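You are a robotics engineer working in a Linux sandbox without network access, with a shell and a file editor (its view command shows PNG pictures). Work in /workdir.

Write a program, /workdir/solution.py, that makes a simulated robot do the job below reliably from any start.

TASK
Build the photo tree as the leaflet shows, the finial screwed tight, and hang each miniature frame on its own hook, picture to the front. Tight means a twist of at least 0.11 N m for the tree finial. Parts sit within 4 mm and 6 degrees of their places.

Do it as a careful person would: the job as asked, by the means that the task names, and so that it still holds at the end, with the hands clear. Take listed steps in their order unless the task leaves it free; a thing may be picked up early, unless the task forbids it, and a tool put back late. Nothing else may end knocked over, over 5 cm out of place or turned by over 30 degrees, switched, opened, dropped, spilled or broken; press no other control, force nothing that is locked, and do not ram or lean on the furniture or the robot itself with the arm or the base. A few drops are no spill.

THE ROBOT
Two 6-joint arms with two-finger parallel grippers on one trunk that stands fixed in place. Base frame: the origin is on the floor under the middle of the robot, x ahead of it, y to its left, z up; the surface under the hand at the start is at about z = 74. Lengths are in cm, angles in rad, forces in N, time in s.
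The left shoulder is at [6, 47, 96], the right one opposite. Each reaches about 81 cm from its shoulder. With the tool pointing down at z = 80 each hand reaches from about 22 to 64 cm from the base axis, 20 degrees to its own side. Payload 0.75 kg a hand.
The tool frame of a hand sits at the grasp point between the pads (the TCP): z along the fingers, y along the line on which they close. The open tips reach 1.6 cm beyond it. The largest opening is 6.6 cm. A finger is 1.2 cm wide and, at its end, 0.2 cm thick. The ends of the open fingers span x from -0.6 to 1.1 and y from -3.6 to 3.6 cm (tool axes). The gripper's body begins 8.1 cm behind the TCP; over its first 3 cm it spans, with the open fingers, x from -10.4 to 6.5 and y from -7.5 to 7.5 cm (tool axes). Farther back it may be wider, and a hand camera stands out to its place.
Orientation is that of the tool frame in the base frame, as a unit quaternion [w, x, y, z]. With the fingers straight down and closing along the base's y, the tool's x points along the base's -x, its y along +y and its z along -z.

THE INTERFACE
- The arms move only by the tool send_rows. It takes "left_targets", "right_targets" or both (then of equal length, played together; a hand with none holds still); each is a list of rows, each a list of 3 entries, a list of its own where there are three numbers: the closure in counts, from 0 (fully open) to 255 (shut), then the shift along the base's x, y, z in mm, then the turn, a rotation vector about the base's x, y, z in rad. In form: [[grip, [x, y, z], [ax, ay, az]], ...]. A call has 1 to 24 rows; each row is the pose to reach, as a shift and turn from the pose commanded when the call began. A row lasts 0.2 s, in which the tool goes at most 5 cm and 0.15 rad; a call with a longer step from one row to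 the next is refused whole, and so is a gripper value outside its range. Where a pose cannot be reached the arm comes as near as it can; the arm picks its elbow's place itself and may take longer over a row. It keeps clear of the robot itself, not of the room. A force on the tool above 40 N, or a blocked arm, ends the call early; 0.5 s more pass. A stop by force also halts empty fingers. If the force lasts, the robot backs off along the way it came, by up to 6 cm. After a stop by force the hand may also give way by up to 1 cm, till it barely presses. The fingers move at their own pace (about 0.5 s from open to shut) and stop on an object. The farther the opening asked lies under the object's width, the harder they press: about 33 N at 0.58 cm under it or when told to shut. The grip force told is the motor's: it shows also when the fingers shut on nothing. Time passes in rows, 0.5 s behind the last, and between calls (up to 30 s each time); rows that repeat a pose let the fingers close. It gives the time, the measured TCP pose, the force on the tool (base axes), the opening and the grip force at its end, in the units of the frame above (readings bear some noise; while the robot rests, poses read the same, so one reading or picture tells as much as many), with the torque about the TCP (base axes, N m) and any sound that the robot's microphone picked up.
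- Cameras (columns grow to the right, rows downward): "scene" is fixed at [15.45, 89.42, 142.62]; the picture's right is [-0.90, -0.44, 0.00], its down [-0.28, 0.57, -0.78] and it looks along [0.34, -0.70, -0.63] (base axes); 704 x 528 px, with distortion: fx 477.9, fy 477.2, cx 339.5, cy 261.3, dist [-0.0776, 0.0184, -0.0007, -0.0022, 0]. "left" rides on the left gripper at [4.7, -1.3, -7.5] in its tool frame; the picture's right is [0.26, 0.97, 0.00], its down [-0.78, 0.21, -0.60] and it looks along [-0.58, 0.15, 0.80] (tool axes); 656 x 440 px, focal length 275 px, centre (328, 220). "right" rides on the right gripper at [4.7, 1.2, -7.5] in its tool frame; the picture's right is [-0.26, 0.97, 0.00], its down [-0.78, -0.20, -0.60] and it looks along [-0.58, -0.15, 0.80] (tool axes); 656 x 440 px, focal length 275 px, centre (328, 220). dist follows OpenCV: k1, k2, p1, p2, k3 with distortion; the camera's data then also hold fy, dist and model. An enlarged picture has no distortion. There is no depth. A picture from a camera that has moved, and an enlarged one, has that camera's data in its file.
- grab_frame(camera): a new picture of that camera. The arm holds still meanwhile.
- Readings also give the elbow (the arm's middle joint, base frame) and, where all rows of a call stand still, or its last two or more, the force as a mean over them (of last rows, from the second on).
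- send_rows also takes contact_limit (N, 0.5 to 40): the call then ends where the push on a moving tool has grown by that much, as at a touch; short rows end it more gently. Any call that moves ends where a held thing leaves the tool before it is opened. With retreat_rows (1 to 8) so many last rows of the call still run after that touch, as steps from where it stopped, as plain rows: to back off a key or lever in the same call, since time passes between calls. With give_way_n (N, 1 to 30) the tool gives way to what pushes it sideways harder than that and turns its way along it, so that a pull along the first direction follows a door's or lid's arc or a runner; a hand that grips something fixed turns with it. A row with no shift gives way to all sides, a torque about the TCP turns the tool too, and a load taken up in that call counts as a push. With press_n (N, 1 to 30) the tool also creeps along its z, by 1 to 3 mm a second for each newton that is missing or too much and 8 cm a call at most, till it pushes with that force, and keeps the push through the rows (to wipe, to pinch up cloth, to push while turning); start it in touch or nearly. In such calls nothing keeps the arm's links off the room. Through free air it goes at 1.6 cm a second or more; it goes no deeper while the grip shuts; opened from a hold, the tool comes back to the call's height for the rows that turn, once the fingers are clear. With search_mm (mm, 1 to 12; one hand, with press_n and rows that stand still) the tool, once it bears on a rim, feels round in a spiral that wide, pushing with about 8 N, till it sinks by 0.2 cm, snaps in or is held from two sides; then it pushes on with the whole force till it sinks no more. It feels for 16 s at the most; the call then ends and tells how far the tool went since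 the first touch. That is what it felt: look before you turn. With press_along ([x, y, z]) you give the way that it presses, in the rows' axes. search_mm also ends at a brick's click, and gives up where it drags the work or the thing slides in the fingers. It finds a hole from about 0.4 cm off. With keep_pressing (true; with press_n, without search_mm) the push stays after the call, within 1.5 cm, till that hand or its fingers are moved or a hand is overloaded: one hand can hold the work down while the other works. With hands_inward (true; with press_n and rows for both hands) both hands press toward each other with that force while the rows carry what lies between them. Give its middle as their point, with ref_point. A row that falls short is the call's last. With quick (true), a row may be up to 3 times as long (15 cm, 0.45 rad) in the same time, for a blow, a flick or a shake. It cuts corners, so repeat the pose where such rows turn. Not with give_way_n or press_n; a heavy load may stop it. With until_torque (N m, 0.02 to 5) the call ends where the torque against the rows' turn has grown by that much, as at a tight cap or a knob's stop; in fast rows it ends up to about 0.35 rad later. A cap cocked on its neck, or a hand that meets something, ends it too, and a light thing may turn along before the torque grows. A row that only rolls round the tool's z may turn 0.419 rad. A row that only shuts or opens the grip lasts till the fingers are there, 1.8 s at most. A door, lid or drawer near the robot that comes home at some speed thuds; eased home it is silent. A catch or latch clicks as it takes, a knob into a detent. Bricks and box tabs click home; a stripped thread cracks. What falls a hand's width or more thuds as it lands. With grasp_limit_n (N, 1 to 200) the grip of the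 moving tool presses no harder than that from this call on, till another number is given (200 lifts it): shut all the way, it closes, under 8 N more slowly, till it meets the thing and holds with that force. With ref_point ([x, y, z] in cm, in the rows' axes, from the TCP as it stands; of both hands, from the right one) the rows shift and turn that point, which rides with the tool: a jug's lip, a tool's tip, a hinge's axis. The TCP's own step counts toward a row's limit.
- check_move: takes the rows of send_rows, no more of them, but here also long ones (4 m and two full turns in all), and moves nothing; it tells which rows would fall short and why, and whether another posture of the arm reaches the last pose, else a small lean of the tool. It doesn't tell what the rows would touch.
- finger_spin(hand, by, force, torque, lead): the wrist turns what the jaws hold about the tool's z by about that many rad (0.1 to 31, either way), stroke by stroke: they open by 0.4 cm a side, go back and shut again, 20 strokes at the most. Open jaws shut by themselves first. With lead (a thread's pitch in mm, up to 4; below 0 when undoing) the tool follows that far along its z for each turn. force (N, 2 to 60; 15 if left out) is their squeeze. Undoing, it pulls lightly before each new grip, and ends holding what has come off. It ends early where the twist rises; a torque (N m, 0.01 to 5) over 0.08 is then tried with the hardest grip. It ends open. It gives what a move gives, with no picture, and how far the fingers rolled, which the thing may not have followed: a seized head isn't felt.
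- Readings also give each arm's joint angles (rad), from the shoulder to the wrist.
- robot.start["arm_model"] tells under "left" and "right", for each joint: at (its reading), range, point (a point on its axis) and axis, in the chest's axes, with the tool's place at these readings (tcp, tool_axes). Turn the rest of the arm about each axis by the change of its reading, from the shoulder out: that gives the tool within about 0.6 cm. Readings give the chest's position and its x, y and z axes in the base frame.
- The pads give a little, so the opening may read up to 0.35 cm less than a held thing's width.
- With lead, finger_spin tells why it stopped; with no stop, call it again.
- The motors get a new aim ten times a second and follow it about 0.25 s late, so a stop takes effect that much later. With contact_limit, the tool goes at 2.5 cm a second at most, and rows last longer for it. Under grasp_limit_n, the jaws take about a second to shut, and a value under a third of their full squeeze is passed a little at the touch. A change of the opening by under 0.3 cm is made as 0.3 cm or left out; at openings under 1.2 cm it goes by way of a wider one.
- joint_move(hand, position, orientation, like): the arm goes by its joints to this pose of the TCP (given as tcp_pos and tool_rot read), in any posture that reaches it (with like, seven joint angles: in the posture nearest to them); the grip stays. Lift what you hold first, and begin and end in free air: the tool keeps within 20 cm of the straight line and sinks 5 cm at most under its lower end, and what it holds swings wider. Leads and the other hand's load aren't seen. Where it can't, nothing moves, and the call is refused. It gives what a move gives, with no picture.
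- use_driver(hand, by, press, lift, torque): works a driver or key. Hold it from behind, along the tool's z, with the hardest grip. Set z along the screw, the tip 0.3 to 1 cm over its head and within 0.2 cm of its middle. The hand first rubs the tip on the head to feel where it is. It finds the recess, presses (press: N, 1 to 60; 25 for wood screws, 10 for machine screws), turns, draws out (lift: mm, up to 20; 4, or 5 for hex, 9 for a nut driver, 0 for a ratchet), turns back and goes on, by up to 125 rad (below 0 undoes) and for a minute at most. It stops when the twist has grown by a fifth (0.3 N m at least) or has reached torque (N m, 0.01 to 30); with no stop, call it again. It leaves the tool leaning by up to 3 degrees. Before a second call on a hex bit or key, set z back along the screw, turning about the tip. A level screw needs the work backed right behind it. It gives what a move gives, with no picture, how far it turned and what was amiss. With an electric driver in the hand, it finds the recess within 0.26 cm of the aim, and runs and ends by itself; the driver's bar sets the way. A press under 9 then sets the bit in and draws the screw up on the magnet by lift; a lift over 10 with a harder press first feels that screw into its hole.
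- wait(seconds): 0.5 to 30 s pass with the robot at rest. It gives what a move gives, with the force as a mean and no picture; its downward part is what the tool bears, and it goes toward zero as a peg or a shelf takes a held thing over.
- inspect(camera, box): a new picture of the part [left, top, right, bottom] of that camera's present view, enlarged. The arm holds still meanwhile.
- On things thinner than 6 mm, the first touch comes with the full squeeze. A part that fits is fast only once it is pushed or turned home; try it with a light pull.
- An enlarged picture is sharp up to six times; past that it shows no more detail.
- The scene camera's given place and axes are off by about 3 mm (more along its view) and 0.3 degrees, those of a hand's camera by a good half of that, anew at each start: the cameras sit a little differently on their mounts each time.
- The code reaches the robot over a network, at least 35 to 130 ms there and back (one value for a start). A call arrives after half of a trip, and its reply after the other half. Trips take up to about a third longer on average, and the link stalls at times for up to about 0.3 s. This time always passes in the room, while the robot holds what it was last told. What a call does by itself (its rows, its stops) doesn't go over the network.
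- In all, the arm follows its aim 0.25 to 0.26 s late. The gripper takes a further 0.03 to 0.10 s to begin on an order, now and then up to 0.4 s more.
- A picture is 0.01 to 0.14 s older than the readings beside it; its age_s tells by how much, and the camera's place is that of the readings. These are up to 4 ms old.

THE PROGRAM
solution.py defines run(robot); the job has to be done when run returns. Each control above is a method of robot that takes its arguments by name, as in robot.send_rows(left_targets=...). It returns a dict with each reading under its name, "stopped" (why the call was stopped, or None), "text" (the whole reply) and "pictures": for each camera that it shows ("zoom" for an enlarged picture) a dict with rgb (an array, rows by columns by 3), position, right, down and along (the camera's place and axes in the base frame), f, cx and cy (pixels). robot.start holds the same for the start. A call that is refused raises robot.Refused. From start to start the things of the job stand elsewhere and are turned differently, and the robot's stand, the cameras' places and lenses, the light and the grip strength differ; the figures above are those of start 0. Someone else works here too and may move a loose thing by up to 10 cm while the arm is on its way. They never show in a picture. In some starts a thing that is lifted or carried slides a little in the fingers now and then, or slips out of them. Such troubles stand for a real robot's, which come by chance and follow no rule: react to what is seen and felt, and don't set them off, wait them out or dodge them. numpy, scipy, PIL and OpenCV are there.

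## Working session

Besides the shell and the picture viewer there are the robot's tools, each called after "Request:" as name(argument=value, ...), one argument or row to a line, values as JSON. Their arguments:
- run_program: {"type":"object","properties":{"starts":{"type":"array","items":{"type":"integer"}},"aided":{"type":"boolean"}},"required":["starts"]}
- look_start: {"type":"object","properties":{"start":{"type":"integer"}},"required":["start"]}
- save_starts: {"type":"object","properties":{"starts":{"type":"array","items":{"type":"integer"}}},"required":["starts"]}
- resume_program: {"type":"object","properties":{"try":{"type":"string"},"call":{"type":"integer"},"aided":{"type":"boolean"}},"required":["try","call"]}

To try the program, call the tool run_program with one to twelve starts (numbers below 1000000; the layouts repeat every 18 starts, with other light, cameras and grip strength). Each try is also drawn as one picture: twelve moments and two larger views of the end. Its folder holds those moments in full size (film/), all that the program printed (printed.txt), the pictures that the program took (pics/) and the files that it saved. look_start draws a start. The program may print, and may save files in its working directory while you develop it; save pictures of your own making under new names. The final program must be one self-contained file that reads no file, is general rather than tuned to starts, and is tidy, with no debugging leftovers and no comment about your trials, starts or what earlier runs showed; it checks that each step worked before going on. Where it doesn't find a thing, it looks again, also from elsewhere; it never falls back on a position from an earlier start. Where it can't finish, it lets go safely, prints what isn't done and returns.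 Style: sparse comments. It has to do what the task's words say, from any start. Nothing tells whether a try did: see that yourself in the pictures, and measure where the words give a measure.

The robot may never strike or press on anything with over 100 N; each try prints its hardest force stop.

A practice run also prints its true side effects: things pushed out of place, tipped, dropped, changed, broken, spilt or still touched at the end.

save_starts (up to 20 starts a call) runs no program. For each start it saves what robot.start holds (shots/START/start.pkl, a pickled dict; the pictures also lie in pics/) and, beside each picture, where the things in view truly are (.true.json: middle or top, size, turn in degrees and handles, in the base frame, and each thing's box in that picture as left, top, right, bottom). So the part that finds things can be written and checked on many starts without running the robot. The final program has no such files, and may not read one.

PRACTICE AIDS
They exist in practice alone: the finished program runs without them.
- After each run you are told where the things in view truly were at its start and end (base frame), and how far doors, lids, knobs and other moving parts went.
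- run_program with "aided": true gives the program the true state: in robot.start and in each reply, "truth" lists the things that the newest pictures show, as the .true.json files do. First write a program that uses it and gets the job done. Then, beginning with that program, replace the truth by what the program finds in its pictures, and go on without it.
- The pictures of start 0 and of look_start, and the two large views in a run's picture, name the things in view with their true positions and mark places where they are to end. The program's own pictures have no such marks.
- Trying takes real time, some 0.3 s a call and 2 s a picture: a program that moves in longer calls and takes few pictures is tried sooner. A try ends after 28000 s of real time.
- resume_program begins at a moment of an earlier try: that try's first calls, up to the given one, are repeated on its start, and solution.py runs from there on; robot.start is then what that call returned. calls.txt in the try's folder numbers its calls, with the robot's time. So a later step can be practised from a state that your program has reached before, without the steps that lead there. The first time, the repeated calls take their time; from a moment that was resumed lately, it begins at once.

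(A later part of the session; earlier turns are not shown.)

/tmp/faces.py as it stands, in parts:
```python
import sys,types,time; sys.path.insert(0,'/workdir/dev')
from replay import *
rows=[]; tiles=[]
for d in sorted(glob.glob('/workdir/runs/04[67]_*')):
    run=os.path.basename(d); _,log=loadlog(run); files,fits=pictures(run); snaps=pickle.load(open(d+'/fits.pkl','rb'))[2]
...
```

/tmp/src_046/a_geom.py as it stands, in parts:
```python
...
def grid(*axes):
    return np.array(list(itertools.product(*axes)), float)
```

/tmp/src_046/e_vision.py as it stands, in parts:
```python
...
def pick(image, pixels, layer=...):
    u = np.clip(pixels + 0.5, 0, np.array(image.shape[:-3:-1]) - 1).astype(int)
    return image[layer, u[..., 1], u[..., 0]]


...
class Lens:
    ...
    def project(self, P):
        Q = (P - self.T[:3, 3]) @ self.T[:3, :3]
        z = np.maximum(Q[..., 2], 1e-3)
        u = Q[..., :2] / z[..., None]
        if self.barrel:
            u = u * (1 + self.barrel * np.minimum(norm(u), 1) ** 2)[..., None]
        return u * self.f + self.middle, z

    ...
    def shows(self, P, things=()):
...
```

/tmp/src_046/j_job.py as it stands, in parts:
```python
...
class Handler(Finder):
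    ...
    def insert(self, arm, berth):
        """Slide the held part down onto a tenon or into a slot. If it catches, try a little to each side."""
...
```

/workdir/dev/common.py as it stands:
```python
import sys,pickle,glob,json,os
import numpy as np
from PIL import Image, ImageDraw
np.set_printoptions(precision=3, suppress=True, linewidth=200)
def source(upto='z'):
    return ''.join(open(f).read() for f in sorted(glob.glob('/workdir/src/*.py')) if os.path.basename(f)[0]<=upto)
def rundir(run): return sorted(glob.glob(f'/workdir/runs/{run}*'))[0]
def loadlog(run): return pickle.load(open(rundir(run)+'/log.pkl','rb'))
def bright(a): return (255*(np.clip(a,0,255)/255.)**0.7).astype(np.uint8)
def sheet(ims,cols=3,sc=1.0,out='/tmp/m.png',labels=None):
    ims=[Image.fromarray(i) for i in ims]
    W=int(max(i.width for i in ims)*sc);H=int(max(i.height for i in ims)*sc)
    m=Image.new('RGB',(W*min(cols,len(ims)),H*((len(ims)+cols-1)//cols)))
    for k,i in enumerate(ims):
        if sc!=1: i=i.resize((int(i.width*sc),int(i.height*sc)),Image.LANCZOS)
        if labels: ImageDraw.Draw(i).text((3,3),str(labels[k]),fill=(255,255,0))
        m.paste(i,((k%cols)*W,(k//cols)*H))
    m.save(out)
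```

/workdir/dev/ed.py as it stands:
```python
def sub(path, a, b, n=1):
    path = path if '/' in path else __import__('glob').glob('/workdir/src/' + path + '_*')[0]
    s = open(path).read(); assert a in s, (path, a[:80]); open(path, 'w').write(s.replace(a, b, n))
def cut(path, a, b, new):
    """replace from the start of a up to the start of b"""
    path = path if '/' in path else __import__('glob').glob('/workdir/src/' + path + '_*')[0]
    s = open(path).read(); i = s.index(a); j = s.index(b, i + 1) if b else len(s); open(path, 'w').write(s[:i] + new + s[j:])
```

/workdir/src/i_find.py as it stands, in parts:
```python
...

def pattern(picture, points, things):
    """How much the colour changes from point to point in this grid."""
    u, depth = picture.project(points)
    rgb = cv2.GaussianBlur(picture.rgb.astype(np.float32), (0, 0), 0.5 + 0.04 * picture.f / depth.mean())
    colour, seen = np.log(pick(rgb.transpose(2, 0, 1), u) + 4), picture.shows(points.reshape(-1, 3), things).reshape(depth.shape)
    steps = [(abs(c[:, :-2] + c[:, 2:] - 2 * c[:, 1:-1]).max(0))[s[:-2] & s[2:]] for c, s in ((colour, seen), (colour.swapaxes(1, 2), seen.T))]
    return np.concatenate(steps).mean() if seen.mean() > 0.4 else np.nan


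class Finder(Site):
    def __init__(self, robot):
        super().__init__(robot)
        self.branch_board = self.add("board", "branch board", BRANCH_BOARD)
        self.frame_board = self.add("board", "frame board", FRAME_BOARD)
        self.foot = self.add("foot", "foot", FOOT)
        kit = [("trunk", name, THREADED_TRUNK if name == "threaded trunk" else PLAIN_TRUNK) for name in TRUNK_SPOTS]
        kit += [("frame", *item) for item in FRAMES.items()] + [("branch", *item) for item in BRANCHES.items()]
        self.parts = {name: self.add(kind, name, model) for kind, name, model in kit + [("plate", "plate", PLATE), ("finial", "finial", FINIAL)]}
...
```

```bash
cd /workdir && sed -i 's/^from replay import \*/from replay import *\nfrom replay import _load/' /tmp/faces.py && python3 /tmp/faces.py
```

```text
Still running in the background as job /tmp/bash_jobs.1000/c71364375567 (pid 27011).
```

```bash
ps aux --sort=-%cpu | head -5; free -m; cat /tmp/bash_jobs.1000/c71364375567/std*
```

```text
USER       PID %CPU %MEM    VSZ   RSS TTY      STAT START   TIME COMMAND
root         1  0.3  0.3  67840 15436 ?        S<Ll  2026   6:33 /process_api --firecracker-init --addr 0.0.0.0:2024 --max-ws-buffer-size 32768 --block-local-connections --log-vsock-port 5002 --control-vsock-port 5001 --listen-vsock-port 2024 --tcp-readiness-only --auth-required
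root     26962  0.3  0.0      0     0 ?        I    05:03   0:03 [kdamond.0]
               total        used        free      shared  buff/cache   available
Mem:            3984        3124         861          13         244         860
Swap:              0           0           0
```

```bash
kill -- -$(cat /tmp/bash_jobs.1000/c71364375567/pid); cd /workdir && sed "s#04\[67\]_\*#047_start76#" /tmp/faces.py > /tmp/faces1.py && timeout 100 python3 -m cProfile -s cumtime /tmp/faces1.py 2>&1 | head -40 | cut -c1-170
```

```text
(no output)
```

```bash
cd /workdir && (echo "import faulthandler; faulthandler.dump_traceback_later(25, exit=True)"; cat /tmp/faces1.py) > /tmp/faces2.py && python3 /tmp/faces2.py 2>&1 | head -20 | cut -c1-170; sed -n 40,147p src/b_models.py
```

```text
Timeout (0:00:25)!
Thread 0x00007f8f49b50780 (most recent call first):
  File "<string>", line 1614 in pattern
  File "/tmp/faces2.py", line 18 in <module>


def box(size, centre, stuff, **kw):
    return Solid(grid(*[(-0.5, 0.5)] * 3) * size + centre, stuff, **kw)


def rod(a, b, ra, rb, stuff, n=12, ends=(False, False), **kw):
    a, b = np.array(a, float), np.array(b, float)
    axis = unit(b - a)
    u = unit(cross(axis, Y if abs(axis[1]) < 0.9 else X))
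    t = (np.arange(n) + 0.5) * 2 * np.pi / n
    ring = np.outer(np.cos(t), u) + np.outer(np.sin(t), cross(axis, u))
    seams = [s for s, shown in zip((-axis, axis), ends) if not shown]
    return Solid(np.vstack([a + ra * ring, b + rb * ring]), stuff, seams, **kw)


def wire(points, radius, stuff):
    return [rod(a, b, radius, radius, stuff) for a, b in zip(points, points[1:])]


def drum(z0, z1, r0, r1, stuff, n=32, ends=(True, True), **kw):
    return rod(Z * z0, Z * z1, r0, r1, stuff, n, ends, **kw)


def lathe(profile, stuff, n):
    t = np.arange(n) * 2 * np.pi / n
    return Solid(np.vstack([np.c_[r * np.cos(t), r * np.sin(t), np.full(n, z)] for r, z in profile]), stuff, creases=False)


def outline(corners, normal):
    """Edges drawn on a face, such as the rim of a hole."""
    corners = np.array(corners, float)
    return [np.r_[a, b, normal, normal, 1] for a, b in zip(corners, np.roll(corners, -1, 0))]


def rectangle(w, d, centre, normal=Z):
    u, v = (X, Y) if abs(normal[2]) else (X, Z)
    corners = [centre + u * i * w / 2 + v * j * d / 2 for i, j in ((1, 1), (-1, 1), (-1, -1), (1, -1))]
    return outline(corners, normal)


class Model:
    def __init__(self, solids, marks=(), spacing=0.5):
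        self.solids, self.spacing = solids, spacing
        E = np.array([e for s in solids for e in s.edges] + list(marks)).reshape(-1, 13)
        self.stuff = np.array([list(STUFFS).index(s.stuff) for s in solids for _ in s.edges] + [0] * len(marks), int)
        self.a, self.b, self.n1, self.n2, self.crease = E[:, :3], E[:, 3:6], E[:, 6:9], E[:, 9:12], E[:, 12] > 0
        self.points = np.vstack([s.points for s in solids])
        self.low, self.high = self.points.min(0), self.points.max(0)
        self.centre = (self.low + self.high) / 2
        self.radius = norm(self.points - self.centre).max()
        self.planes = np.vstack([s.planes for s in solids])
        self.first = np.cumsum([0] + [len(s.planes) for s in solids[:-1]])

    @cached_property
    def cloud(self):
        return np.vstack([s.surface(self.spacing) for s in self.solids])

    def edges_from(self, eye, step):
        """Points `step` rad apart on the edges that face the eye, with each one's direction and edge number."""
        front1, front2 = (((eye - self.a) * n).sum(1) > 0 for n in (self.n1, self.n2))
        k = np.flatnonzero((front1 != front2) | (front1 & front2 & self.crease))
        along = self.b[k] - self.a[k]
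        middle = self.a[k] + along / 2 - eye
        length = np.minimum(norm(cross(along, unit(middle))) / norm(middle), 800 * step) + 1e-9
        at = np.arange(step / 2, length.sum(), step)
        i = np.searchsorted(np.cumsum(length), at)
        return self.b[k[i]] - along[i] * ((np.cumsum(length)[i] - at) / length[i])[:, None], unit(along[i]), k[i]

    @cached_property
    def contours(self):
        """From each of the VIEWS: edge points, their directions, the way outward (zero off the outline), their stuff."""
        out = []
        for view in VIEWS:
            eye = self.centre + 100 * view
            P, along, edge = self.edges_from(eye, self.radius / 3000)
            k = np.flatnonzero(~self.hides(eye, P))
            k = k[np.linspace(0, len(k) - 1, 64).astype(int)]
            across = unit(cross(along[k], view))
            left, right = (self.hides(eye, 2 * (P[k] + side * across) - eye) for side in (-0.1, 0.1))
            out.append((P[k], along[k], across * (left * 1 - right)[:, None], self.stuff[edge[k]]))
        return [np.array(column) for column in zip(*out)]

    def hides(self, eye, P, grow=0.0, skin=0.03):
        """Which points lie behind or in the model, as seen from the eye (all in the model's axes)."""
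        ray = unit(P - eye)
        near = norm(cross(self.centre - eye, ray)) < self.radius + 2 * grow
        hidden = np.zeros(len(P), bool)
        if near.any():
            N = self.planes[:, :3]
            start = N @ eye + self.planes[:, 3] - grow + 0.012
            rate = ray[near] @ N.T
            t = -start / np.where(abs(rate) < 1e-9, 1e-9, rate)
            enter = np.maximum.reduceat(np.where(rate <= -1e-9, t, 0), self.first, 1)
            leave = np.minimum.reduceat(np.where(rate > -1e-9, t, 1e9), self.first, 1)
            reach = norm(P[near] - eye)[:, None] - skin
            hidden[near] = (enter < np.minimum(leave, reach)).any(1)
        return hidden

    def depth(self, P):
        """Roughly how far points lie outside the model (negative inside)."""
        return np.maximum.reduceat(P @ self.planes[:, :3].T + self.planes[:, 3], self.first, 1).min(1)

    def clearance(self, P, limit):
        near = ((P > self.low - limit) & (P < self.high + limit)).all(1)
        return min(limit, self.depth(P[near]).min()) if near.any() else limit
```

```bash
cd /workdir && cat > /tmp/e2.py <<'E'
import sys; sys.path.insert(0,'/workdir/dev')
from ed import *
cut('i','def pattern(','class Finder','''def pattern(picture, points, things):
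    """How much the colour changes from point to point in this grid."""
    u, depth = picture.project(points)
    seen = picture.shows(points.reshape(-1, 3), things).reshape(depth.shape)
    if seen.mean() < 0.4:
        return np.nan
    rgb = cv2.GaussianBlur(picture.rgb.astype(np.float32), (0, 0), 0.5 + 0.04 * picture.f / depth[seen].mean())
    colour = np.log(pick(rgb.transpose(2, 0, 1), u) + 4)
    return np.concatenate([abs(c[:, :-2] + c[:, 2:] - 2 * c[:, 1:-1]).max(0)[s[:-2] & s[2:]]
                           for c, s in ((colour, seen), (colour.swapaxes(1, 2), seen.T))]).mean()


''')
E
python3 /tmp/e2.py && time timeout 500 python3 /tmp/faces.py
```

```text
front hand 0.25 7 [0.093, 0.1, 0.128, 0.182, 0.202, 0.203, 0.204] px/cm [ 7. 82. 84.]
front hand 0.4 11 [0.086, 0.087, 0.088, 0.203, 0.216, 0.217, 0.217] px/cm [ 7. 66. 70.]
front hand 0.55 137 [0.144, 0.161, 0.194, 0.305, 0.378, 0.424, 0.443] px/cm [10. 43. 46.]
front scene 0.25 79 [0.064, 0.071, 0.083, 0.14, 0.21, 0.228, 0.26] px/cm [ 8. 24. 44.]
front scene 0.4 183 [0.085, 0.088, 0.107, 0.183, 0.233, 0.264, 0.289] px/cm [ 8. 21. 40.]
front scene 0.55 72 [0.12, 0.132, 0.143, 0.244, 0.26, 0.276, 0.277] px/cm [17. 19. 30.]
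back hand 0.55 3 [0.021, 0.021, 0.022, 0.028, 0.039, 0.041, 0.042] px/cm [31. 46. 46.]
real	0m22.538s
user	0m19.663s
sys	0m0.680s
```

```bash
cd /workdir && cat src/h_plan.py
```

```text
# ---------------------------------------------------------------- grasps and where parts may rest

BACK_OFF = 4.5


def backed(T, distance):
    """Tool poses drawn back from a grasp. Near the table they rise steeply, as the robot's platform may be behind."""
    up = (Z - T[..., :3, 1] * T[..., 2:3, 1]) * 2 * (T[..., 2:3, 3] < TABLE + 7)
    out = T.copy()
    out[..., :3, 3] += distance * unit(up - T[..., :3, 2])
    return out


class Grasp:
    """A tool pose in a part's axes. A positive pitch puts the hand's camera on the lower side."""

    def __init__(self, point, closing, down, pitch, width, cost, spare=1.6, pinch=PINCH, firm=True):
        self.T = pointing(point, down, closing) @ turn(Y, -pitch) @ pose(-pinch)
        self.width, self.cost, self.wide, self.firm = width, cost, min(width + spare, OPEN), firm


class Berth:
    """A seat, in its owner's axes, with the shifts that lead a part from there into free air."""

    def __init__(self, kind, owner, seat, way, cost=0.0, depth=0.0, pivot=None):
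        self.kind, self.owner, self.seat, self.shifts, self.cost, self.depth = kind, owner, seat, way, cost, depth
        self.pivot, self.back = pivot, 2.6 if kind == "stud" else BACK_OFF

    @property
    def base(self):
        return plumb(self.owner.T, self.pivot)

    @property
    def T(self):
        return self.base @ self.seat

    @property
    def way(self):
        return [self.base @ pose(d) @ self.seat for d in self.shifts]


def peg(owner, seat, depth, cost=0.0):
    return Berth("peg", owner, seat, [Z * (depth + 2.0)], cost, depth)


def stud(trunk):
    """The finial slides half way down its stud before the thread takes."""
    return Berth("stud", trunk, shift(z=TRUNK_TOP + HUB_TOP + 0.5), [Z * 2.0], depth=0.5)


def hook(branch, side):
    x, z = KNOTS[branch.name][-1]
    prong, way = np.array([side * x, -1.3, z]), [Z * 1.05, np.array([0, -3.4, 1.05])]
    return Berth("hook", branch, pose(prong - Z * 7.415), way, pivot=prong)


def around(axis, start, step=15):
    return [rot(axis * a * DEG) @ start for a in range(0, 360, step)]


def makeshifts(points, closings, width):
    """Grasps from all sides. They serve to move a part that lies badly to where it can be taken properly."""
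    return [Grasp(point, way * c, down, 0, width, 4.5, 1.3, firm=False) for point, c in itertools.product(points, closings)
            for way in (-1, 1) for down in around(c, pointing(point, c)[:3, 0], 12)]


def trunk_grasps(part):
    low = 6.56 if part.model is THREADED_TRUNK else 7.05
    out = [Grasp(Z * (low + np.cos((abs(p) - 45) * DEG) * 0.71), c, -Z, p, 0.9, abs(p - 25) / 25)
           for c in around(Z, X, 90) for p in range(-45, 61, 10)]
    if tilt_of(part.T) > 30:
        across = unit(cross(part.T[2, :3], Z))
        out += makeshifts([Z * 5.2, Z * 3.5, Z * 1.2], [rot(Z * a * DEG) @ across for a in (-20, 0, 20)], 2.05)
    return out


def branch_grasps(part):
    out = [Grasp(Z * 0.78, c, -Z, p, 2.19, abs(p - 5) / 25) for c in (Y, -Y) for p in range(-50, 51, 10)]
    out += [Grasp(Z * 0.78, rot(Z * a * DEG) @ c, -Z, p, 2.4, 4, 1.9, firm=False)
            for c in (Y, -Y) for a in (-20, 20) for p in range(-50, 51, 10)]
    out += makeshifts([(0, -0.6, 0.6), (0, 0.6, 0.6)], [Z], HUB_TOP)
    # The hub's cheeks, beside the rods.
    for side, c, angle in itertools.product((-1, 1), (X, -X), np.arange(-84, 85, 12) * DEG):
        sin, cos = np.sin(angle), np.cos(angle)
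        point = (0, side * (1 + abs(sin) + cos) / 2, 0.6 + 0.2 * sin)
        out.append(Grasp(point, c, (0, -side * cos, -sin), 0, 2.19, 4, 1.3))
    (x0, z0), (x1, z1), (x, z) = KNOTS[part.name]
    for side in (-1, 1):
        if part.name == "short":
            # Its leaf lies on the rod, so the fingers must close nearly across the leaf.
            along = unit(np.array([side * (x1 - x0), 0, z1 - z0]))
            out += makeshifts([(side * (x0 + x1) / 2, 0, (z0 + z1) / 2)], [rot(along * a * DEG) @ Y for a in (-16, 0, 16)], 0.69)
            out += makeshifts([(side * x, -1.25, z)], [rot(Y * a * DEG) @ X for a in (-30, -15, 0, 15, 30)], 0.38)
        else:
            along = unit(np.array([side * (x0 - 0.9), 0, z0 - 0.6]))
            out += makeshifts([(side * (x0 / 2 + 0.65), 0, z0 / 2 + 0.3)], around(along, Y, 20)[:9], 0.69)
    return out


def finial_grasps(part):
    start = unit(cross(part.T[2, :3], Z)) if tilt_of(part.T) > 20 else X
    return makeshifts([Z * 1.5], [Z], 3.0) + [Grasp(Z * 2.0, c, -Z, p, 2.56, min(abs(p) / 15, 2), pinch=Z * 0.7)
                                              for c in around(Z, start, 30) for p in range(-180, 180, 6)]


def edge_grasps(height, width, cost):
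    return [Grasp(Z * height, -way * X, -Z, way * p, width, cost + min(abs(p - 40) / 40, 2) + (way < 0) * 0.5)
            for way in (1, -1) for p in range(-180, 180, 6)]


def frame_grasps(part):
    out = edge_grasps(4.6, 5.2, 0) + edge_grasps(3.6, 5.2, 0.5)
    if part.tumbled:
        out += makeshifts([Z * 1.2], [X], 5.2) + makeshifts(grid((-1.9, 1.9), [0], [2.9]), [Z], 5.8)
        out += makeshifts(grid((-1.9, 1.9), [0], (0.8, 5.0)), [Y], 0.92)
    return out


def plate_grasps(part):
    out = [Grasp((x, 0, 2.15), c, -Z, p, 0.36, 1.5) for x in (-2, 0, 2) for c in (Y, -Y) for p in range(-45, 46, 15)]
    if part.tumbled:
        out += makeshifts(grid((-2.2, 0, 2.2), [0], [1.4]), [Z], 2.8) + makeshifts(grid((-2.2, 2.2), [0], (0.65, 2.15)), [Y], 0.36)
    return edge_grasps(2.05, 6.0, 0) + out


def foot_grasps(part):
    sides = [(c, 0.9, 0) for c in around(Z, X, 90)] + [(c, 1.2, 6) for c in around(Z, unit(X + Y), 90)]
    return [Grasp(Z * 2.85, c, -Z, p, width, cost + abs(p) / 30, firm=not cost) for c, width, cost in sides for p in range(-40, 61, 10)]


def grasps_of(part):
    """The grasps for a part as it lies, raised a little where the fingertips would reach under it.

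    Those cost more that have failed, or from which the hand's camera sees the part edge on."""
    kinds = {"trunk": trunk_grasps, "branch": branch_grasps, "finial": finial_grasps, "frame": frame_grasps,
             "plate": plate_grasps, "foot": foot_grasps}
    grasps, up = kinds[part.kind](part), part.T[2, :3]
    floor = (part.model.points @ up).min() + 0.14
    for grasp in grasps:
        lack = floor - (apply(grasp.T, finger_model(round(grasp.wide, 1)).points) @ up).min()
        if 0 < lack < 0.65:
            grasp.T, grasp.cost = pose(up * lack) @ grasp.T, grasp.cost + 4 * lack
        eye = apply(grasp.T, HAND_EYE)
        aside = {"finial": norm(eye[:2]), "frame": abs(eye[1]), "plate": abs(eye[1])}.get(part.kind, np.inf)
        grasp.cost += 6 * (aside < 3) + 3 * sum(abs(T - grasp.T).max() < 0.3 for T in part.failed)
    return grasps


class Planner:
    """Finds the grasps and resting places by which a part gets from where it is to one of its goals."""

    def __init__(self, site, part, holder=None):
        self.part, self.holder = part, holder
        self.rooms = {arm: Room(site, arm, [part]) for arm in site.arms}
        for arm, room in self.rooms.items():
            other = site.other(arm)
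            room.other = other.balls(other.rest if other is holder else other.parked())
        self.options = list(itertools.product(site.arms, filter(self.fits, grasps_of(part))))
        if holder:
            self.options.append((holder, holder.grasp))
            holder.grasp.T = inv(part.local)

    def fits(self, grasp):
        cloud = apply(inv(grasp.T), self.part.model.cloud)
        shapes = ((finger_model(round(grasp.wide, 1)), 0.08), (finger_model(round(grasp.width, 1)), -0.25), (palm_model(1), 0.08))
        return all(model.clearance(cloud, 1) >= least for model, least in shapes)

    def rough(self, berth):
        """The cost of each grasp at this berth, from reach and the table alone."""
        cost = np.empty(len(self.options))
        for arm in self.rooms:
            mine = np.array([a is arm for a, _ in self.options])
            G = np.array([g.T for a, g in self.options if a is arm])
            tool = berth.T @ G
            strain = np.max([arm.strain(T) for T in (tool, backed(tool, berth.back), berth.way[-1] @ G)], 0).min(-1)
            up, wide = tool[:, 2, :3], np.array([g.wide for a, g in self.options if a is arm])
            lowest = np.minimum((up @ palm_model(arm.side).points.T).min(1) - 0.4,
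                                (up @ finger_model(0.0).points.T).min(1) - abs(up[:, 1]) * wide / 2) + tool[:, 2, 3]
            cost[mine] = np.where((lowest > TABLE - 0.1) & (up[:, 2] < 0.55), strain + 6 * np.maximum(tool[:, 2, 2], 0), np.inf)
        return cost + berth.cost + [g.cost / 2 + 16 * (berth.kind != "table" and not g.firm) for _, g in self.options]

    def squeeze(self, berth, arm, grasp):
        """The added cost for tight room at this berth, infinite where the hand does not fit."""
        room, tool = self.rooms[arm], berth.T @ grasp.T
        wide, shut = finger_model(round(grasp.wide, 1)), finger_model(round(grasp.width, 1))
        tips, body, held = 0.6, 1.5, arm is self.holder and grasp is arm.grasp
        poses, cloud = [(wide, backed(tool, back)) for back in (0, 1, 2, berth.back)], apply(berth.T, self.part.model.cloud)
        if not held and any(wide.clearance(apply(inv(T), cloud), 1) < 0.08 for _, T in poses):
            return np.inf
        for a, b in zip([berth.T] + berth.way, berth.way):
            poses += [(shut, (a + (b - a) * t) @ grasp.T) for t in (0.5, 1)]
        tools = np.array([T for _, T in poses])
        if np.isinf(arm.strain(tools).max(0)).all():
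            return np.inf
        for (model, T), angles in zip(poses, arm.angles(tools)):
            tips, body = min(tips, room.clearance(model, T, 0.6)), min(body, room.body(angles[0], 1.5))
            if tips < 0.08 - 0.15 * held or body < 0.25 - 0.15 * held:
                return np.inf
        return 3 * (0.6 - tips) + 2 * (1.5 - body)

    def plan(self, start, goals, stops=(), hops=1):
        """The first arm and grasp, the berth to bring the part to, and the whole cost. None if there is no way."""
        berths = ([start] if start else []) + list(goals) + list(stops)
        first, last = int(bool(start)), int(bool(start)) + len(goals)
        cost, checked = np.array([self.rough(b) for b in berths]), set()
        held = np.r_[np.full(len(self.options) - 1, np.inf), 0]
        for _ in range(1500):
            taken, left = [cost[0] if start else held], []
            for _ in range(hops):
                left.append(taken[-1] + cost)
                arrival = left[-1][last:].min(1, initial=np.inf)[:, None] + 4
                taken.append((arrival + cost[last:]).min(0, initial=np.inf))
            hop = int(np.argmin([total[first:last].min() for total in left]))
            b = first + left[hop][first:last].min(1).argmin()
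            if not np.isfinite(left[hop][b].min()):
                return None
            edges, whole = [], left[hop][b].min()
            for k in range(hop, -1, -1):
                g, target = left[k][b].argmin(), b
                b = last + (left[k - 1][last:].min(1) + cost[last:, g]).argmin() if k else 0
                edges += [(target, g)] + ([(b, g)] if k or start else [])
            fresh = [edge for edge in edges if edge not in checked]
            if not fresh:
                return *self.options[g], berths[target], whole
            for b, g in fresh:
                cost[b, g] += self.squeeze(berths[b], *self.options[g])
                checked.add((b, g))
        return None
```

```bash
cd /workdir && for s in 76 59 60 61 62 63 65 84 86 73; do echo "== $s: WEAK $(grep -c WEAK runs/047_start$s/notes.txt) DISTRUST $(grep -c DISTRUST runs/047_start$s/notes.txt) plans $(grep -c '\] plan' runs/047_start$s/notes.txt) ready $(grep -c 'ready' runs/047_start$s/notes.txt) straighten $(grep -c straighten runs/047_start$s/notes.txt)"; grep "FINAL\|tight \[" runs/047_start$s/notes.txt | cut -c1-200; done; cat dev/x_drop.py
```

```text
== 76: WEAK 0 DISTRUST 0 plans 30 ready 8 straighten 0
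[587] tight [0.08 0.1  0.23 0.3 ]
[864] FINAL [0.02 0.01] [ 0.36 -0.94 -0.5 ] [[2.0, -1.0], [-0.0, -1.0], [-0.0, 0.0], [1.0, -0.0], [1.0, 0.0], [-2.0, -0.0]] 15
== 59: WEAK 3 DISTRUST 2 plans 36 ready 11 straighten 2
[691] tight [0.06 0.14 0.2  0.24 0.23]
[1017] FINAL [-0.08  0.05] [-6.01 -6.64 -6.5 ] [[-7.0, 3.0], [-1.0, -0.0], [1.0, -1.0], [0.0, -1.0], [1.0, 0.0], [-2.0, -1.0]] 15
[1064] FINAL [-0.04  0.03] [-1.45  1.05 -0.2 ] [[-7.0, 2.0], [0.0, -0.0], [1.0, -0.0], [-2.0, -2.0], [1.0, 0.0], [-3.0, -1.0]] 15
[1100] FINAL [-0.02  0.03] [-4.13 -1.58 -2.84] [[-7.0, 2.0], [-1.0, -0.0], [1.0, -0.0], [-2.0, -2.0], [1.0, 0.0], [-3.0, -1.0]] 15
[1150] FINAL [ 0.01 -0.02] [ 0.   -1.09 -0.41] [[-7.0, 2.0], [-1.0, -1.0], [1.0, -0.0], [-3.0, -3.0], [-0.0, -0.0], [-2.0, -1.0]] 15
[1183] FINAL [0.02 0.01] [-2.8  -3.79 -3.01] [[-8.0, 2.0], [-1.0, -1.0], [1.0, -0.0], [-3.0, -3.0], [-0.0, -0.0], [-3.0, -1.0]] 15
[1233] FINAL [0.02 0.02] [-1.89  0.23 -0.1 ] [[-7.0, 1.0], [-1.0, -0.0], [1.0, -0.0], [-3.0, -3.0], [-0.0, -0.0], [-2.0, -1.0]] 15
== 60: WEAK 26 DISTRUST 9 plans 35 ready 9 straighten 0
[774] tight [0.1  0.05 0.18 0.16 0.2  0.23 0.26]
[1078] FINAL [0.08 0.06] [-3.34 -1.66  0.67] [[2.0, -1.0], [-0.0, -0.0], [-0.0, -0.0], [1.0, -0.0], [0.0, -0.0], [-0.0, -0.0]] 15
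== 61: WEAK 5 DISTRUST 0 plans 35 ready 10 straighten 0
[852] tight [0.08 0.07 0.16 0.24 0.29]
[1134] FINAL [-0.02  0.06] [-1.28  0.42 -0.11] [[2.0, -1.0], [0.0, -0.0], [-2.0, -0.0], [-0.0, -1.0], [-0.0, 1.0], [-1.0, 0.0]] 15
== 62: WEAK 3 DISTRUST 1 plans 31 ready 8 straighten 0
[623] tight [0.1  0.12 0.23 0.25 0.28]
[918] FINAL [-0.01 -0.04] [1.14 1.25 1.36] [[1.0, -0.0], [-0.0, -0.0], [-0.0, -3.0], [0.0, -0.0], [-1.0, -0.0], [-1.0, -1.0]] 15
== 63: WEAK 1 DISTRUST 0 plans 30 ready 9 straighten 0
[643] tight [0.01 0.09 0.2  0.26]
[929] FINAL [ 0.06 -0.03] [-0.01  1.11  0.55] [[4.0, -1.0], [-0.0, -0.0], [-0.0, -0.0], [-1.0, -1.0], [-1.0, -0.0], [-2.0, -0.0]] 15
== 65: WEAK 0 DISTRUST 0 plans 31 ready 9 straighten 0
[633] tight [0.06 0.1  0.2  0.31]
[945] FINAL [-0.04 -0.09] [-0.48 -0.68 -1.1 ] [[1.0, -0.0], [-0.0, -1.0], [0.0, -0.0], [0.0, -0.0], [-0.0, -1.0], [0.0, -0.0]] 15
== 84: WEAK 3 DISTRUST 5 plans 34 ready 12 straighten 10
[728] tight [0.07 0.12 0.21 0.3 ]
[1046] FINAL [-2.16 -2.12] [-2.13 -0.19 -2.57] [[-0.0, 1.0], [1.0, 1.0], [-2.0, 7.0], [-2.0, -3.0], [-3.0, -0.0], [-1.0, -1.0]] 15
[1087] FINAL [ 0.12 -0.02] [-1.16  1.8   0.65] [[-4.0, 0.0], [-4.0, -0.0], [-4.0, 7.0], [10.0, 5.0], [-6.0, -1.0], [-1.0, 0.0]] 15
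[1230] FINAL [-0.13 -2.19] [-1.73 -0.65 -2.15] [[0.0, 1.0], [-1.0, 9.0], [-8.0, -0.0], [-8.0, -0.0], [-8.0, -0.0], [-0.0, 0.0]] 15
[1266] FINAL [0.11 0.  ] [-1.68 -0.43 -0.78] [[-4.0, 1.0], [-2.0, 5.0], [-8.0, -1.0], [-8.0, -0.0], [-8.0, -1.0], [-8.0, -0.0]] 15
[1414] FINAL [0.04 0.04] [-1.6   2.08  2.71] [[-2.0, 1.0], [-1.0, 1.0], [-2.0, 1.0], [-4.0, -2.0], [-0.0, 0.0], [-0.0, 2.0]] 15
== 86: WEAK 3 DISTRUST 1 plans 30 ready 8 straighten 0
[625] tight [0.04 0.13 0.23 0.27]
[943] FINAL [-0.01 -0.02] [-2.71 -2.19 -0.24] [[3.0, -1.0], [-0.0, -0.0], [0.0, -0.0], [-0.0, -0.0], [-0.0, -0.0], [-0.0, -0.0]] 15
== 73: WEAK 1 DISTRUST 3 plans 30 ready 10 straighten 0
[666] tight [0.05 0.13 0.23 0.31]
[935] FINAL [0.06 0.01] [-0.23 -2.78 -2.65] [[2.0, -0.0], [-0.0, -0.0], [-1.0, 2.0], [2.0, -3.0], [-0.0, 0.0], [-2.0, -0.0]] 15

# lets parts fall on purpose, to exercise the recovery
_send0 = Arm.send
_R = np.random.default_rng()
_DROPS = {}
_CHANCE = {"trunk": 0.15, "branch": 0.15, "plate": 0.4, "finial": 0.3, "frame": 0.3}
_go0 = Site.go
def _go(self, arm, *a, **k):
    arm.moving = True
    try: return _go0(self, arm, *a, **k)
    finally: arm.moving = False
Site.go = _go
def _send(self, aims, **how):
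    p = self.held
    if p and getattr(self, "moving", 0) and len(aims) > 6 and p.name not in _DROPS:
        _DROPS[p.name] = _R.random() < _CHANCE[p.kind]
        if _DROPS[p.name]:
            k = _R.integers(2, len(aims) - 2)
            _send0(self, aims[:k])
            self.count = round(np.interp(min(self.opening + 2, OPEN), *COUNTS))
            _send0(self, aims[k:k + 2]); self.dropped = True
            note("TESTDROP", p.name, np.round(p.T[:3, 3], 1)); print("TESTDROP", p.name, np.round(p.T[:3, 3]))
            raise Stopped("test drop")
    _send0(self, aims, **how)
Arm.send = _send
```

```bash
cd /workdir && awk -F'[][]' '$2>=705 && $2<=800' runs/047_start59/notes.txt | cut -c1-190; echo ...; awk -F'[][]' '$2>=1005' runs/047_start59/notes.txt | cut -c1-190 | head -70
```

```text
[710] confirm red 0.66 [ 0.6  0.  -0.3]
[713] DISTRUST right 0.59 0.61
[713] confirm red 0.68 [-0.  -0.1  0. ]
[716] gripped red 5.07 5.2 [ 0.4 -0.2 -0.1 -0.2 -0.1 -0.3]
[719] in hand red 0.74 [-1.6 -0.6  0.7  0.1 -0.8  0.1]
[719] SNAP red in hand
[719] plan red right ('hook', array([40.1, -1.3, 85. ])) [-1.    0.   -0.    0.    0.66 -0.75] 5.3
[723] measure 0.76 0.83 [  2.1 -33.7  11.1   0.3  -0.2  -1. ] slid [-0.1  0.   0.1 -0.1 -0.2 -0.2] doubt 0.150
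[725] measure 0.78 0.89 [  0.7 -24.8  10.1   0.2   0.2   0.2] slid [ 0.1  0.  -0.1 -0.1  0.  -0.1] doubt 0.137
[727] measure 0.77 0.90 [-1.  -0.9 11.5 -0.1 -0.   0.3] slid [ 0.1  0.1 -0.1 -0.2  0.1 -0.1] doubt 0.110
[731] measure 0.80 0.88 [-0.3  0.1  0.6  0.1 -0.2  0.1] slid [ 0.1  0.  -0.1 -0.1  0.1 -0.1] doubt 0.106
[735] tree [ 1.87 -0.02] [-0.9   1.5   0.06] [0.07 0.39 0.4 ]
[737] tree [ 1.74 -0.05] [-1.   -1.11 -3.34] [0.54 0.62 0.82]
[739] left red 0.64 [-0.  -2.5  0.5  0.3  0.6 -4.3]
[739] plan red left goal [-1.    0.    0.    0.    0.67 -0.74] 1.6
[749] confirm red 0.69 [-0.1  0.2  0.2]
[752] confirm red 0.81 [-0. -0. -0.]
[757] gripped red 5.07 5.2 [ 0.4 -0.2 -0.5  0.2 -0.3  0.4]
[761] tree [1.07 0.11] [-1.11  0.22 -2.46] [0.62 0.81 0.81]
[762] measure 0.86 0.46 [ 4.7 -0.9  8.7  0.4 -0.5 -0. ] slid [-0.3  0.   0.3 -0.1 -0.6 -0.1] doubt 0.131
[765] in hand red 0.78 [ 0.3 -0.  -0.3  0.3  0.5  0.2]
[765] SNAP red in hand
[765] plan red left goal [-1.   -0.01  0.01 -0.01  0.67 -0.74] 0.3
[768] measure 0.79 0.47 [  3.8 -37.2  13.4   0.6  -0.3   1.7] slid [-0.2 -0.   0.2 -0.  -0.2 -0.1] doubt 0.192
[772] measure 0.89 0.50 [  1.9 -24.8  13.3   0.3  -0.4  -0.8] slid [-0.1 -0.   0.1 -0.  -0.3 -0. ] doubt 0.158
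[775] measure 0.89 0.73 [ 2.4  0.2 12.2 -0.  -0.3  0.3] slid [ 0. -0. -0.  0.  0. -0.] doubt 0.124
[778] measure 0.90 0.79 [ 1.5 -5.6  2.8 -0.1 -0.1  1.2] slid [-0.  0.  0. -0. -0. -0.] doubt 0.115
[782] tree [-0.36  0.12] [-4.9  -6.38 -6.5 ] [0.38 0.74 0.76]
[784] left red 0.73 [-2.8 -5.7 -2.5 -1.3  0.9  1.6]
[784] SNAP blue
[784] plan blue right goal [ 1.    0.    0.    0.    0.74 -0.67] 2.8
[792] confirm blue 0.65 [ 0.3  0.1 -0.1]
[795] confirm blue 0.79 [ 0.   0.  -0.1]
[798] gripped blue 5.07 5.2 [ 1.   0.   0.7  0.1  0.  -0.2]
...
[1009] tree [-0.11  0.08] [-6.02 -6.66 -6.59] [0.7  0.76 0.79]
[1010] review {}
[1011] review {}
[1017] SNAP inspected
[1017] FINAL [-0.08  0.05] [-6.01 -6.64 -6.5 ] [[-7.0, 3.0], [-1.0, -0.0], [1.0, -1.0], [0.0, -1.0], [1.0, 0.0], [-2.0, -1.0]] 15
[1022] confirm finial 0.75 [-0.   0.2 -0.1]
[1027] confirm finial 0.71 [-0.  -0.1  0.1]
[1029] gripped finial 2.47 2.56 [ 0.4 -0.   0.2 -0.2 -0.1  0.1]
[1031] twists [-5.98 -6.75 -6.5 ] -0.06336765740858555
[1034] twists [-5.79 -4.33  0.01] -0.04572512218816902
[1037] twists [-1.38  2.13  6.98] -0.04345983436131961
[1040] twists [-1.17  2.22  4.03] 0.025085540693545558
[1043] twists [-1.24  2.21  1.04] 0.014522790125314811
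[1046] twists [-1.37  1.3  -2.14] -0.016217042392418293
[1049] twists [-1.52  1.15 -0.38] -0.055194842707448184
[1053] tree [-0.03  0.01] [-1.45  1.02 -0.23] [0.71 0.74 0.77]
[1056] tree [-0.04  0.02] [-1.38  1.13 -0.36] [0.75 0.78 0.78]
[1057] review {}
[1058] review {}
[1064] SNAP inspected
[1064] FINAL [-0.04  0.03] [-1.45  1.05 -0.2 ] [[-7.0, 2.0], [0.0, -0.0], [1.0, -0.0], [-2.0, -2.0], [1.0, 0.0], [-3.0, -1.0]] 15
[1064] straighten red [-0.7 -7.4 -0.4 -0.1  0.3  2.5] left 5.39555943348909
[1070] confirm red 0.69 [0.3 0.2 0.2]
[1074] confirm red 0.78 [-0.  -0.1  0.1]
[1077] gripped red 5.07 5.2 [-0.1 -0.  -0.7 -0.3 -0.1  0.1]
[1079] measure 0.85 0.88 [-1.  -7.6  0.5 -0.8  0.6  3. ] slid [-0.3  0.9  0.6 -0.2  0.4  0.4] doubt 0.120
[1082] measure 0.87 0.86 [ 0.6 -4.9  1.8  0.6 -0.2  0.6] slid [-0.1 -0.   0.2  0.  -0.5 -0. ] doubt 0.111
[1086] tree [-0.01  0.02] [-4.06 -1.51 -2.85] [0.73 0.74 0.77]
[1089] left red 0.68 [ 0.  -6.8 -0.1  0.1 -0.2  1.5]
[1089] SNAP red
[1092] tree [-0.03  0.04] [-4.12 -1.52 -2.86] [0.75 0.79 0.8 ]
[1093] review {}
[1094] review {}
[1100] SNAP inspected
[1100] FINAL [-0.02  0.03] [-4.13 -1.58 -2.84] [[-7.0, 2.0], [-1.0, -0.0], [1.0, -0.0], [-2.0, -2.0], [1.0, 0.0], [-3.0, -1.0]] 15
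[1105] confirm finial 0.77 [-0.1  0.1 -0.1]
[1109] confirm finial 0.76 [-0. -0.  0.]
[1112] gripped finial 2.47 2.56 [ 0.3 -0.1 -0.3 -0.1  0.1 -0.2]
[1114] twists [-4.17 -1.75 -3.32] 0.0012296390353205634
[1117] twists [-4.21 -1.85  1.65] -0.01331840993483766
[1120] twists [-2.17  1.93  6.92] -0.05813916387876721
[1123] twists [0.34 4.67 9.72] -0.0623589329499873
[1126] twists [0.43 4.63 4.82] 0.011772631627913633
[1129] twists [ 0.25  2.61 -0.73] 0.04241473947469672
[1132] twists [-0.02 -0.91 -4.3 ] -0.007401787616301336
[1135] twists [-0.12 -0.98 -0.42] -0.007152414339861438
[1139] tree [ 0.04 -0.06] [-0.01 -1.19 -0.05] [0.71 0.72 0.74]
[1142] tree [ 0.03 -0.05] [ 0.04 -1.08 -0.54] [0.74 0.78 0.78]
[1143] review {}
[1144] review {}
[1150] SNAP inspected
[1150] FINAL [ 0.01 -0.02] [ 0.   -1.09 -0.41] [[-7.0, 2.0], [-1.0, -1.0], [1.0, -0.0], [-3.0, -3.0], [-0.0, -0.0], [-2.0, -1.0]] 15
[1150] straighten red [-0.3 -6.6 -0.5  0.4 -0.1  1.5] left 3.657912009063563
[1155] confirm red 0.68 [ 0.  -0.1  0.3]
[1158] confirm red 0.82 [-0.  -0.1  0.1]
[1161] gripped red 5.07 5.2 [ 0.3 -0.1 -0.7 -0.   0.1 -0. ]
[1163] measure 0.77 0.88 [ 0.6 -7.9  0.3 -0.2 -0.6  2.2] slid [ 0.6 -0.1  0.1  0.3  0.5 -0.1] doubt 0.126
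[1166] measure 0.87 0.82 [-0.5 -5.5  0.4 -0.4  0.3  0.7] slid [ 0.2 -0.  -0.2  0.1  0.1  0.1] doubt 0.116
[1170] tree [ 0.03 -0.01] [-2.76 -3.79 -2.99] [0.67 0.73 0.77]
[1172] left red 0.79 [-1.  -7.1 -0.2  0.1  0.5  1. ]
[1172] SNAP red
[1175] tree [0.02 0.  ] [-2.76 -3.68 -2.97] [0.73 0.76 0.77]
[1176] review {}
[1177] review {}
[1183] SNAP inspected
[1183] FINAL [0.02 0.01] [-2.8  -3.79 -3.01] [[-8.0, 2.0], [-1.0, -1.0], [1.0, -0.0], [-3.0, -3.0], [-0.0, -0.0], [-3.0, -1.0]] 15
[1188] confirm finial 0.79 [ 0.   0.1 -0.1]
[1192] confirm finial 0.77 [-0. -0.  0.]
[1195] gripped finial 2.47 2.56 [-0.1  0.5  0.1 -0.3 -0.2  0.3]
[1197] twists [-2.81 -4.05 -3.13] -0.03484558926906357
```

```bash
cd /workdir && cat dev/calls.py | head -30; sed -n '773,785p' runs/047_start59/calls.txt | cut -c1-200; C=3 S=0.75 python3 dev/show.py 047_start59 774 775 777 778 781 784
```

```text
import sys; sys.path.insert(0,'/workdir/dev')
from common import *
from show import numbers
base=pickle.load(open(rundir(sys.argv[1])+'/fits.pkl','rb'))[0]; _,log=loadlog(sys.argv[1])
for c in numbers(sys.argv[2:]):
    if not 0<=c-base-1<len(log): continue
    n,k,r=log[c-base-1]
    if n in('inspect','grab_frame'): print(c,n,k['camera']); continue
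    h='left' if 'left_targets' in k or k.get('hand')=='left' else 'right'; rows=k.get(h+'_targets')
    print(c,n,h,f"t{r['t']}",(len(rows),rows[-1][0],np.round(rows[-1][1],1).tolist(),np.round(rows[-1][2],2).tolist()) if rows else k,{a:b for a,b in k.items() if 'targets' not in a} if rows else '','p',r[h+'_tcp_pos'],'F',r[h+'_wrist_force'],'M',r[h+'_ft_torque'],'w',r[h+'_grip_width'],r[h+'_grip_force'],r['stopped'] or '')
    if os.environ.get('T'): print(r['text'])
773 1128.9 s send_rows
774 1130.5 s send_rows
775 1130.6 s inspect
776 1132.5 s send_rows
777 1134.0 s send_rows
778 1134.1 s inspect
779 1136.5 s send_rows
780 1138.4 s send_rows
781 1138.5 s inspect
782 1138.6 s grab_frame
783 1139.4 s grab_frame
784 1139.6 s inspect
785 1144.8 s send_rows
```

View /tmp/m.png

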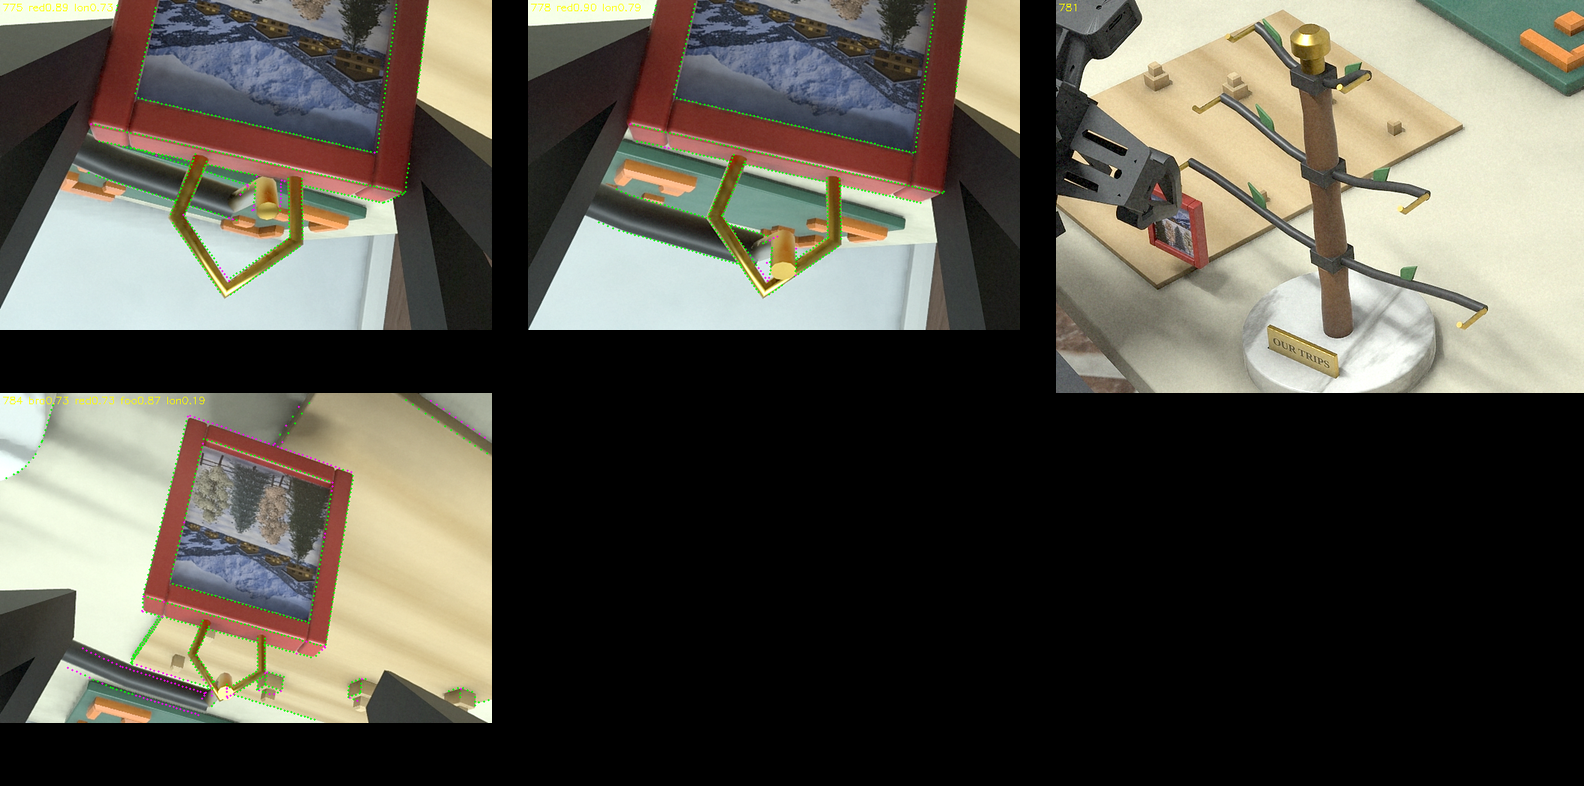

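```bash
cd /workdir && python3 dev/calls.py 047_start59 769-780 1077-1084 1161-1168 | cut -c1-230; sed -n '/def settle/,/def urge/p;/def line/,/def /p' src/f_arm.py
```

```text
769 send_rows left t1123.6 (5, 255, [12.3, 4.4, 7.3], [-0.02, 0.0, -0.03]) {} p [30.17, 19.31, 85.01] F [3.2, -12.8, -7.2] M [0.24, -0.08, 0.3] w 5.07 33.2 
770 send_rows left t1125.2 (5, 255, [0.5, -0.9, 1.4], [-0.01, -0.0, 0.0]) {} p [30.22, 19.38, 85.01] F [2.0, -7.1, -7.5] M [0.01, 0.02, 0.1] w 5.07 33.2 
771 send_rows left t1126.8 (5, 255, [-1.2, -2.6, 1.4], [-0.01, -0.0, -0.01]) {} p [30.17, 19.13, 85.21] F [3.1, -8.9, -7.3] M [0.2, -0.07, 0.18] w 5.07 32.7 
772 inspect left
773 send_rows left t1128.9 (6, 255, [25.3, 9.8, -11.0], [0.03, 0.01, 0.02]) {} p [32.66, 20.05, 85.14] F [-6.3, 11.1, 3.2] M [0.29, -0.23, 0.17] w 5.07 32.3 
774 send_rows left t1130.5 (5, 255, [-2.9, -0.4, -2.0], [-0.0, 0.0, 0.01]) {} p [32.58, 19.97, 84.95] F [-4.0, 6.1, 3.3] M [0.25, -0.1, 0.17] w 5.07 33.4 
775 inspect left
776 send_rows left t1132.5 (5, 255, [-1.8, 3.6, -12.7], [0.01, 0.0, -0.01]) {} p [32.56, 19.98, 83.97] F [0.5, -2.6, 6.5] M [0.29, -0.11, 0.27] w 5.07 33.0 
777 send_rows left t1134.0 (5, 255, [-0.7, 1.7, -1.1], [0.0, -0.0, 0.0]) {} p [32.45, 20.17, 83.8] F [1.3, -3.5, 4.6] M [0.29, -0.08, 0.26] w 5.07 33.2 
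778 inspect left
779 send_rows left t1136.5 (2, 0, [0.0, 0.0, 0.0], [0.0, 0.0, 0.0]) {} p [32.44, 20.19, 83.78] F [0.3, -3.1, -1.6] M [0.2, -0.12, 0.14] w 6.58 0.0 
780 send_rows left t1138.4 (7, 0, [-27.2, -14.7, 45.9], [-0.04, -0.01, 0.0]) {} p [29.51, 19.32, 86.79] F [1.0, 2.9, -9.5] M [-0.29, 0.04, -0.25] w 6.58 0.0 
1077 send_rows left t1514.8 (2, 255, [0.0, 0.0, 0.0], [0.0, 0.0, 0.0]) {'grasp_limit_n': 200} p [31.38, 19.85, 82.33] F [-1.8, 0.4, 4.1] M [0.19, -0.19, 0.03] w 5.07 33.0 
1078 grab_frame left
1079 inspect left
1080 send_rows left t1517.0 (5, 255, [8.0, -1.8, 10.9], [-0.04, -0.03, -0.05]) {} p [32.14, 20.03, 82.29] F [2.6, -11.5, -7.2] M [0.22, -0.19, 0.26] w 5.07 32.9 
1081 send_rows left t1518.5 (5, 255, [-2.4, -1.2, 1.3], [-0.0, 0.0, -0.02]) {} p [31.96, 19.97, 82.5] F [4.0, -9.2, -9.3] M [0.17, -0.26, 0.12] w 5.07 32.5 
1082 inspect left
1083 send_rows left t1519.9 (2, 0, [0.0, 0.0, 0.0], [0.0, 0.0, 0.0]) {} p [31.94, 19.94, 82.47] F [2.5, -10.3, -7.4] M [0.19, -0.18, 0.31] w 6.58 0.1 
1084 send_rows left t1521.9 (7, 0, [-32.5, -11.3, 31.0], [-0.01, 0.0, 0.0]) {} p [28.72, 19.05, 85.37] F [1.7, -0.1, -9.5] M [-0.28, 0.21, -0.3] w 6.58 0.1 
1161 send_rows left t1611.0 (2, 255, [0.0, 0.0, 0.0], [0.0, 0.0, 0.0]) {'grasp_limit_n': 200} p [31.2, 19.7, 82.33] F [-0.2, -1.0, 4.7] M [0.05, -0.09, -0.02] w 5.07 32.8 
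1162 grab_frame left
1163 inspect left
1164 send_rows left t1613.1 (5, 255, [9.8, 0.1, 11.3], [-0.02, -0.01, -0.04]) {} p [31.97, 20.04, 82.34] F [1.6, -10.1, -6.0] M [0.16, -0.12, 0.24] w 5.07 33.7 
1165 send_rows left t1614.7 (5, 255, [-2.2, -1.4, 0.9], [0.0, 0.0, -0.01]) {} p [31.86, 20.03, 82.37] F [4.8, -9.6, -7.2] M [0.26, -0.2, 0.12] w 5.07 32.9 
1166 inspect left
1167 send_rows left t1616.3 (2, 0, [0.0, 0.0, 0.0], [0.0, 0.0, 0.0]) {} p [31.82, 19.92, 82.47] F [3.7, -9.1, -7.3] M [0.28, -0.21, 0.12] w 6.58 0.1 
1168 send_rows left t1618.2 (7, 0, [-28.6, -10.9, 35.2], [-0.01, -0.0, 0.0]) {} p [28.89, 19.26, 85.65] F [0.6, 2.7, -8.8] M [-0.3, 0.15, -0.23] w 6.58 0.1 
    def line(self, T, pace=1.5, **how):
        """Move the tool straight to this pose."""
        start, d = self.T, gap(T, self.T)
        n = int(max(norm(d[:3]) / pace, norm(d[3:]) / 0.1)) + 1
        path = np.array([self.posture(nudged(start, d * i / n)) for i in range(1, n + 1)])
        if abs(np.diff(np.vstack([self.q, path]), axis=0)).max() > 0.7:
            raise Trouble(f"the {self.name} wrist would have to flip")
        self.drive(path, max(pace, 1.0) * 1.3, **how)

    def settle(self, T, within=0.1, point=PINCH, tries=6, give=(1, 1, 1), **how):
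    def settle(self, T, within=0.1, point=PINCH, tries=6, give=(1, 1, 1), **how):
        """Bring the tool to this pose. `point` is the place on it that matters; `give` widens `within` per axis."""
        weight = 1 / np.r_[within * np.array(give), np.full(3, 0.008 + 0.05 * within)]
        for k in range(tries):
            miss = gap(T @ pose(point), self.T @ pose(point)) * weight
            if norm(miss) < 1 + 0.12 * k:
                return True
            # Turning the shoulder or the elbow back is coarse, so the other joints make up small errors.
            _, points, axes = self.frames
            J = np.vstack([cross(axes, apply(self.T, point) - points).T, axes.T]) * weight[:, None]
            way = np.sign(self.slack) * (0, 1, 1, 0, 0, 0)
            fine = lsq_linear(J, miss, (np.where(way > 0, 0, -1), np.where(way < 0, 0, 1)), "bvls")
            if norm(fine.fun) < 0.7 and norm(fine.x * LEVER) < 0.8:
                self.drive([self.q + fine.x], **how)
            else:
                self.line(T, **how)
        return False

    def urge(self, d, point):
```

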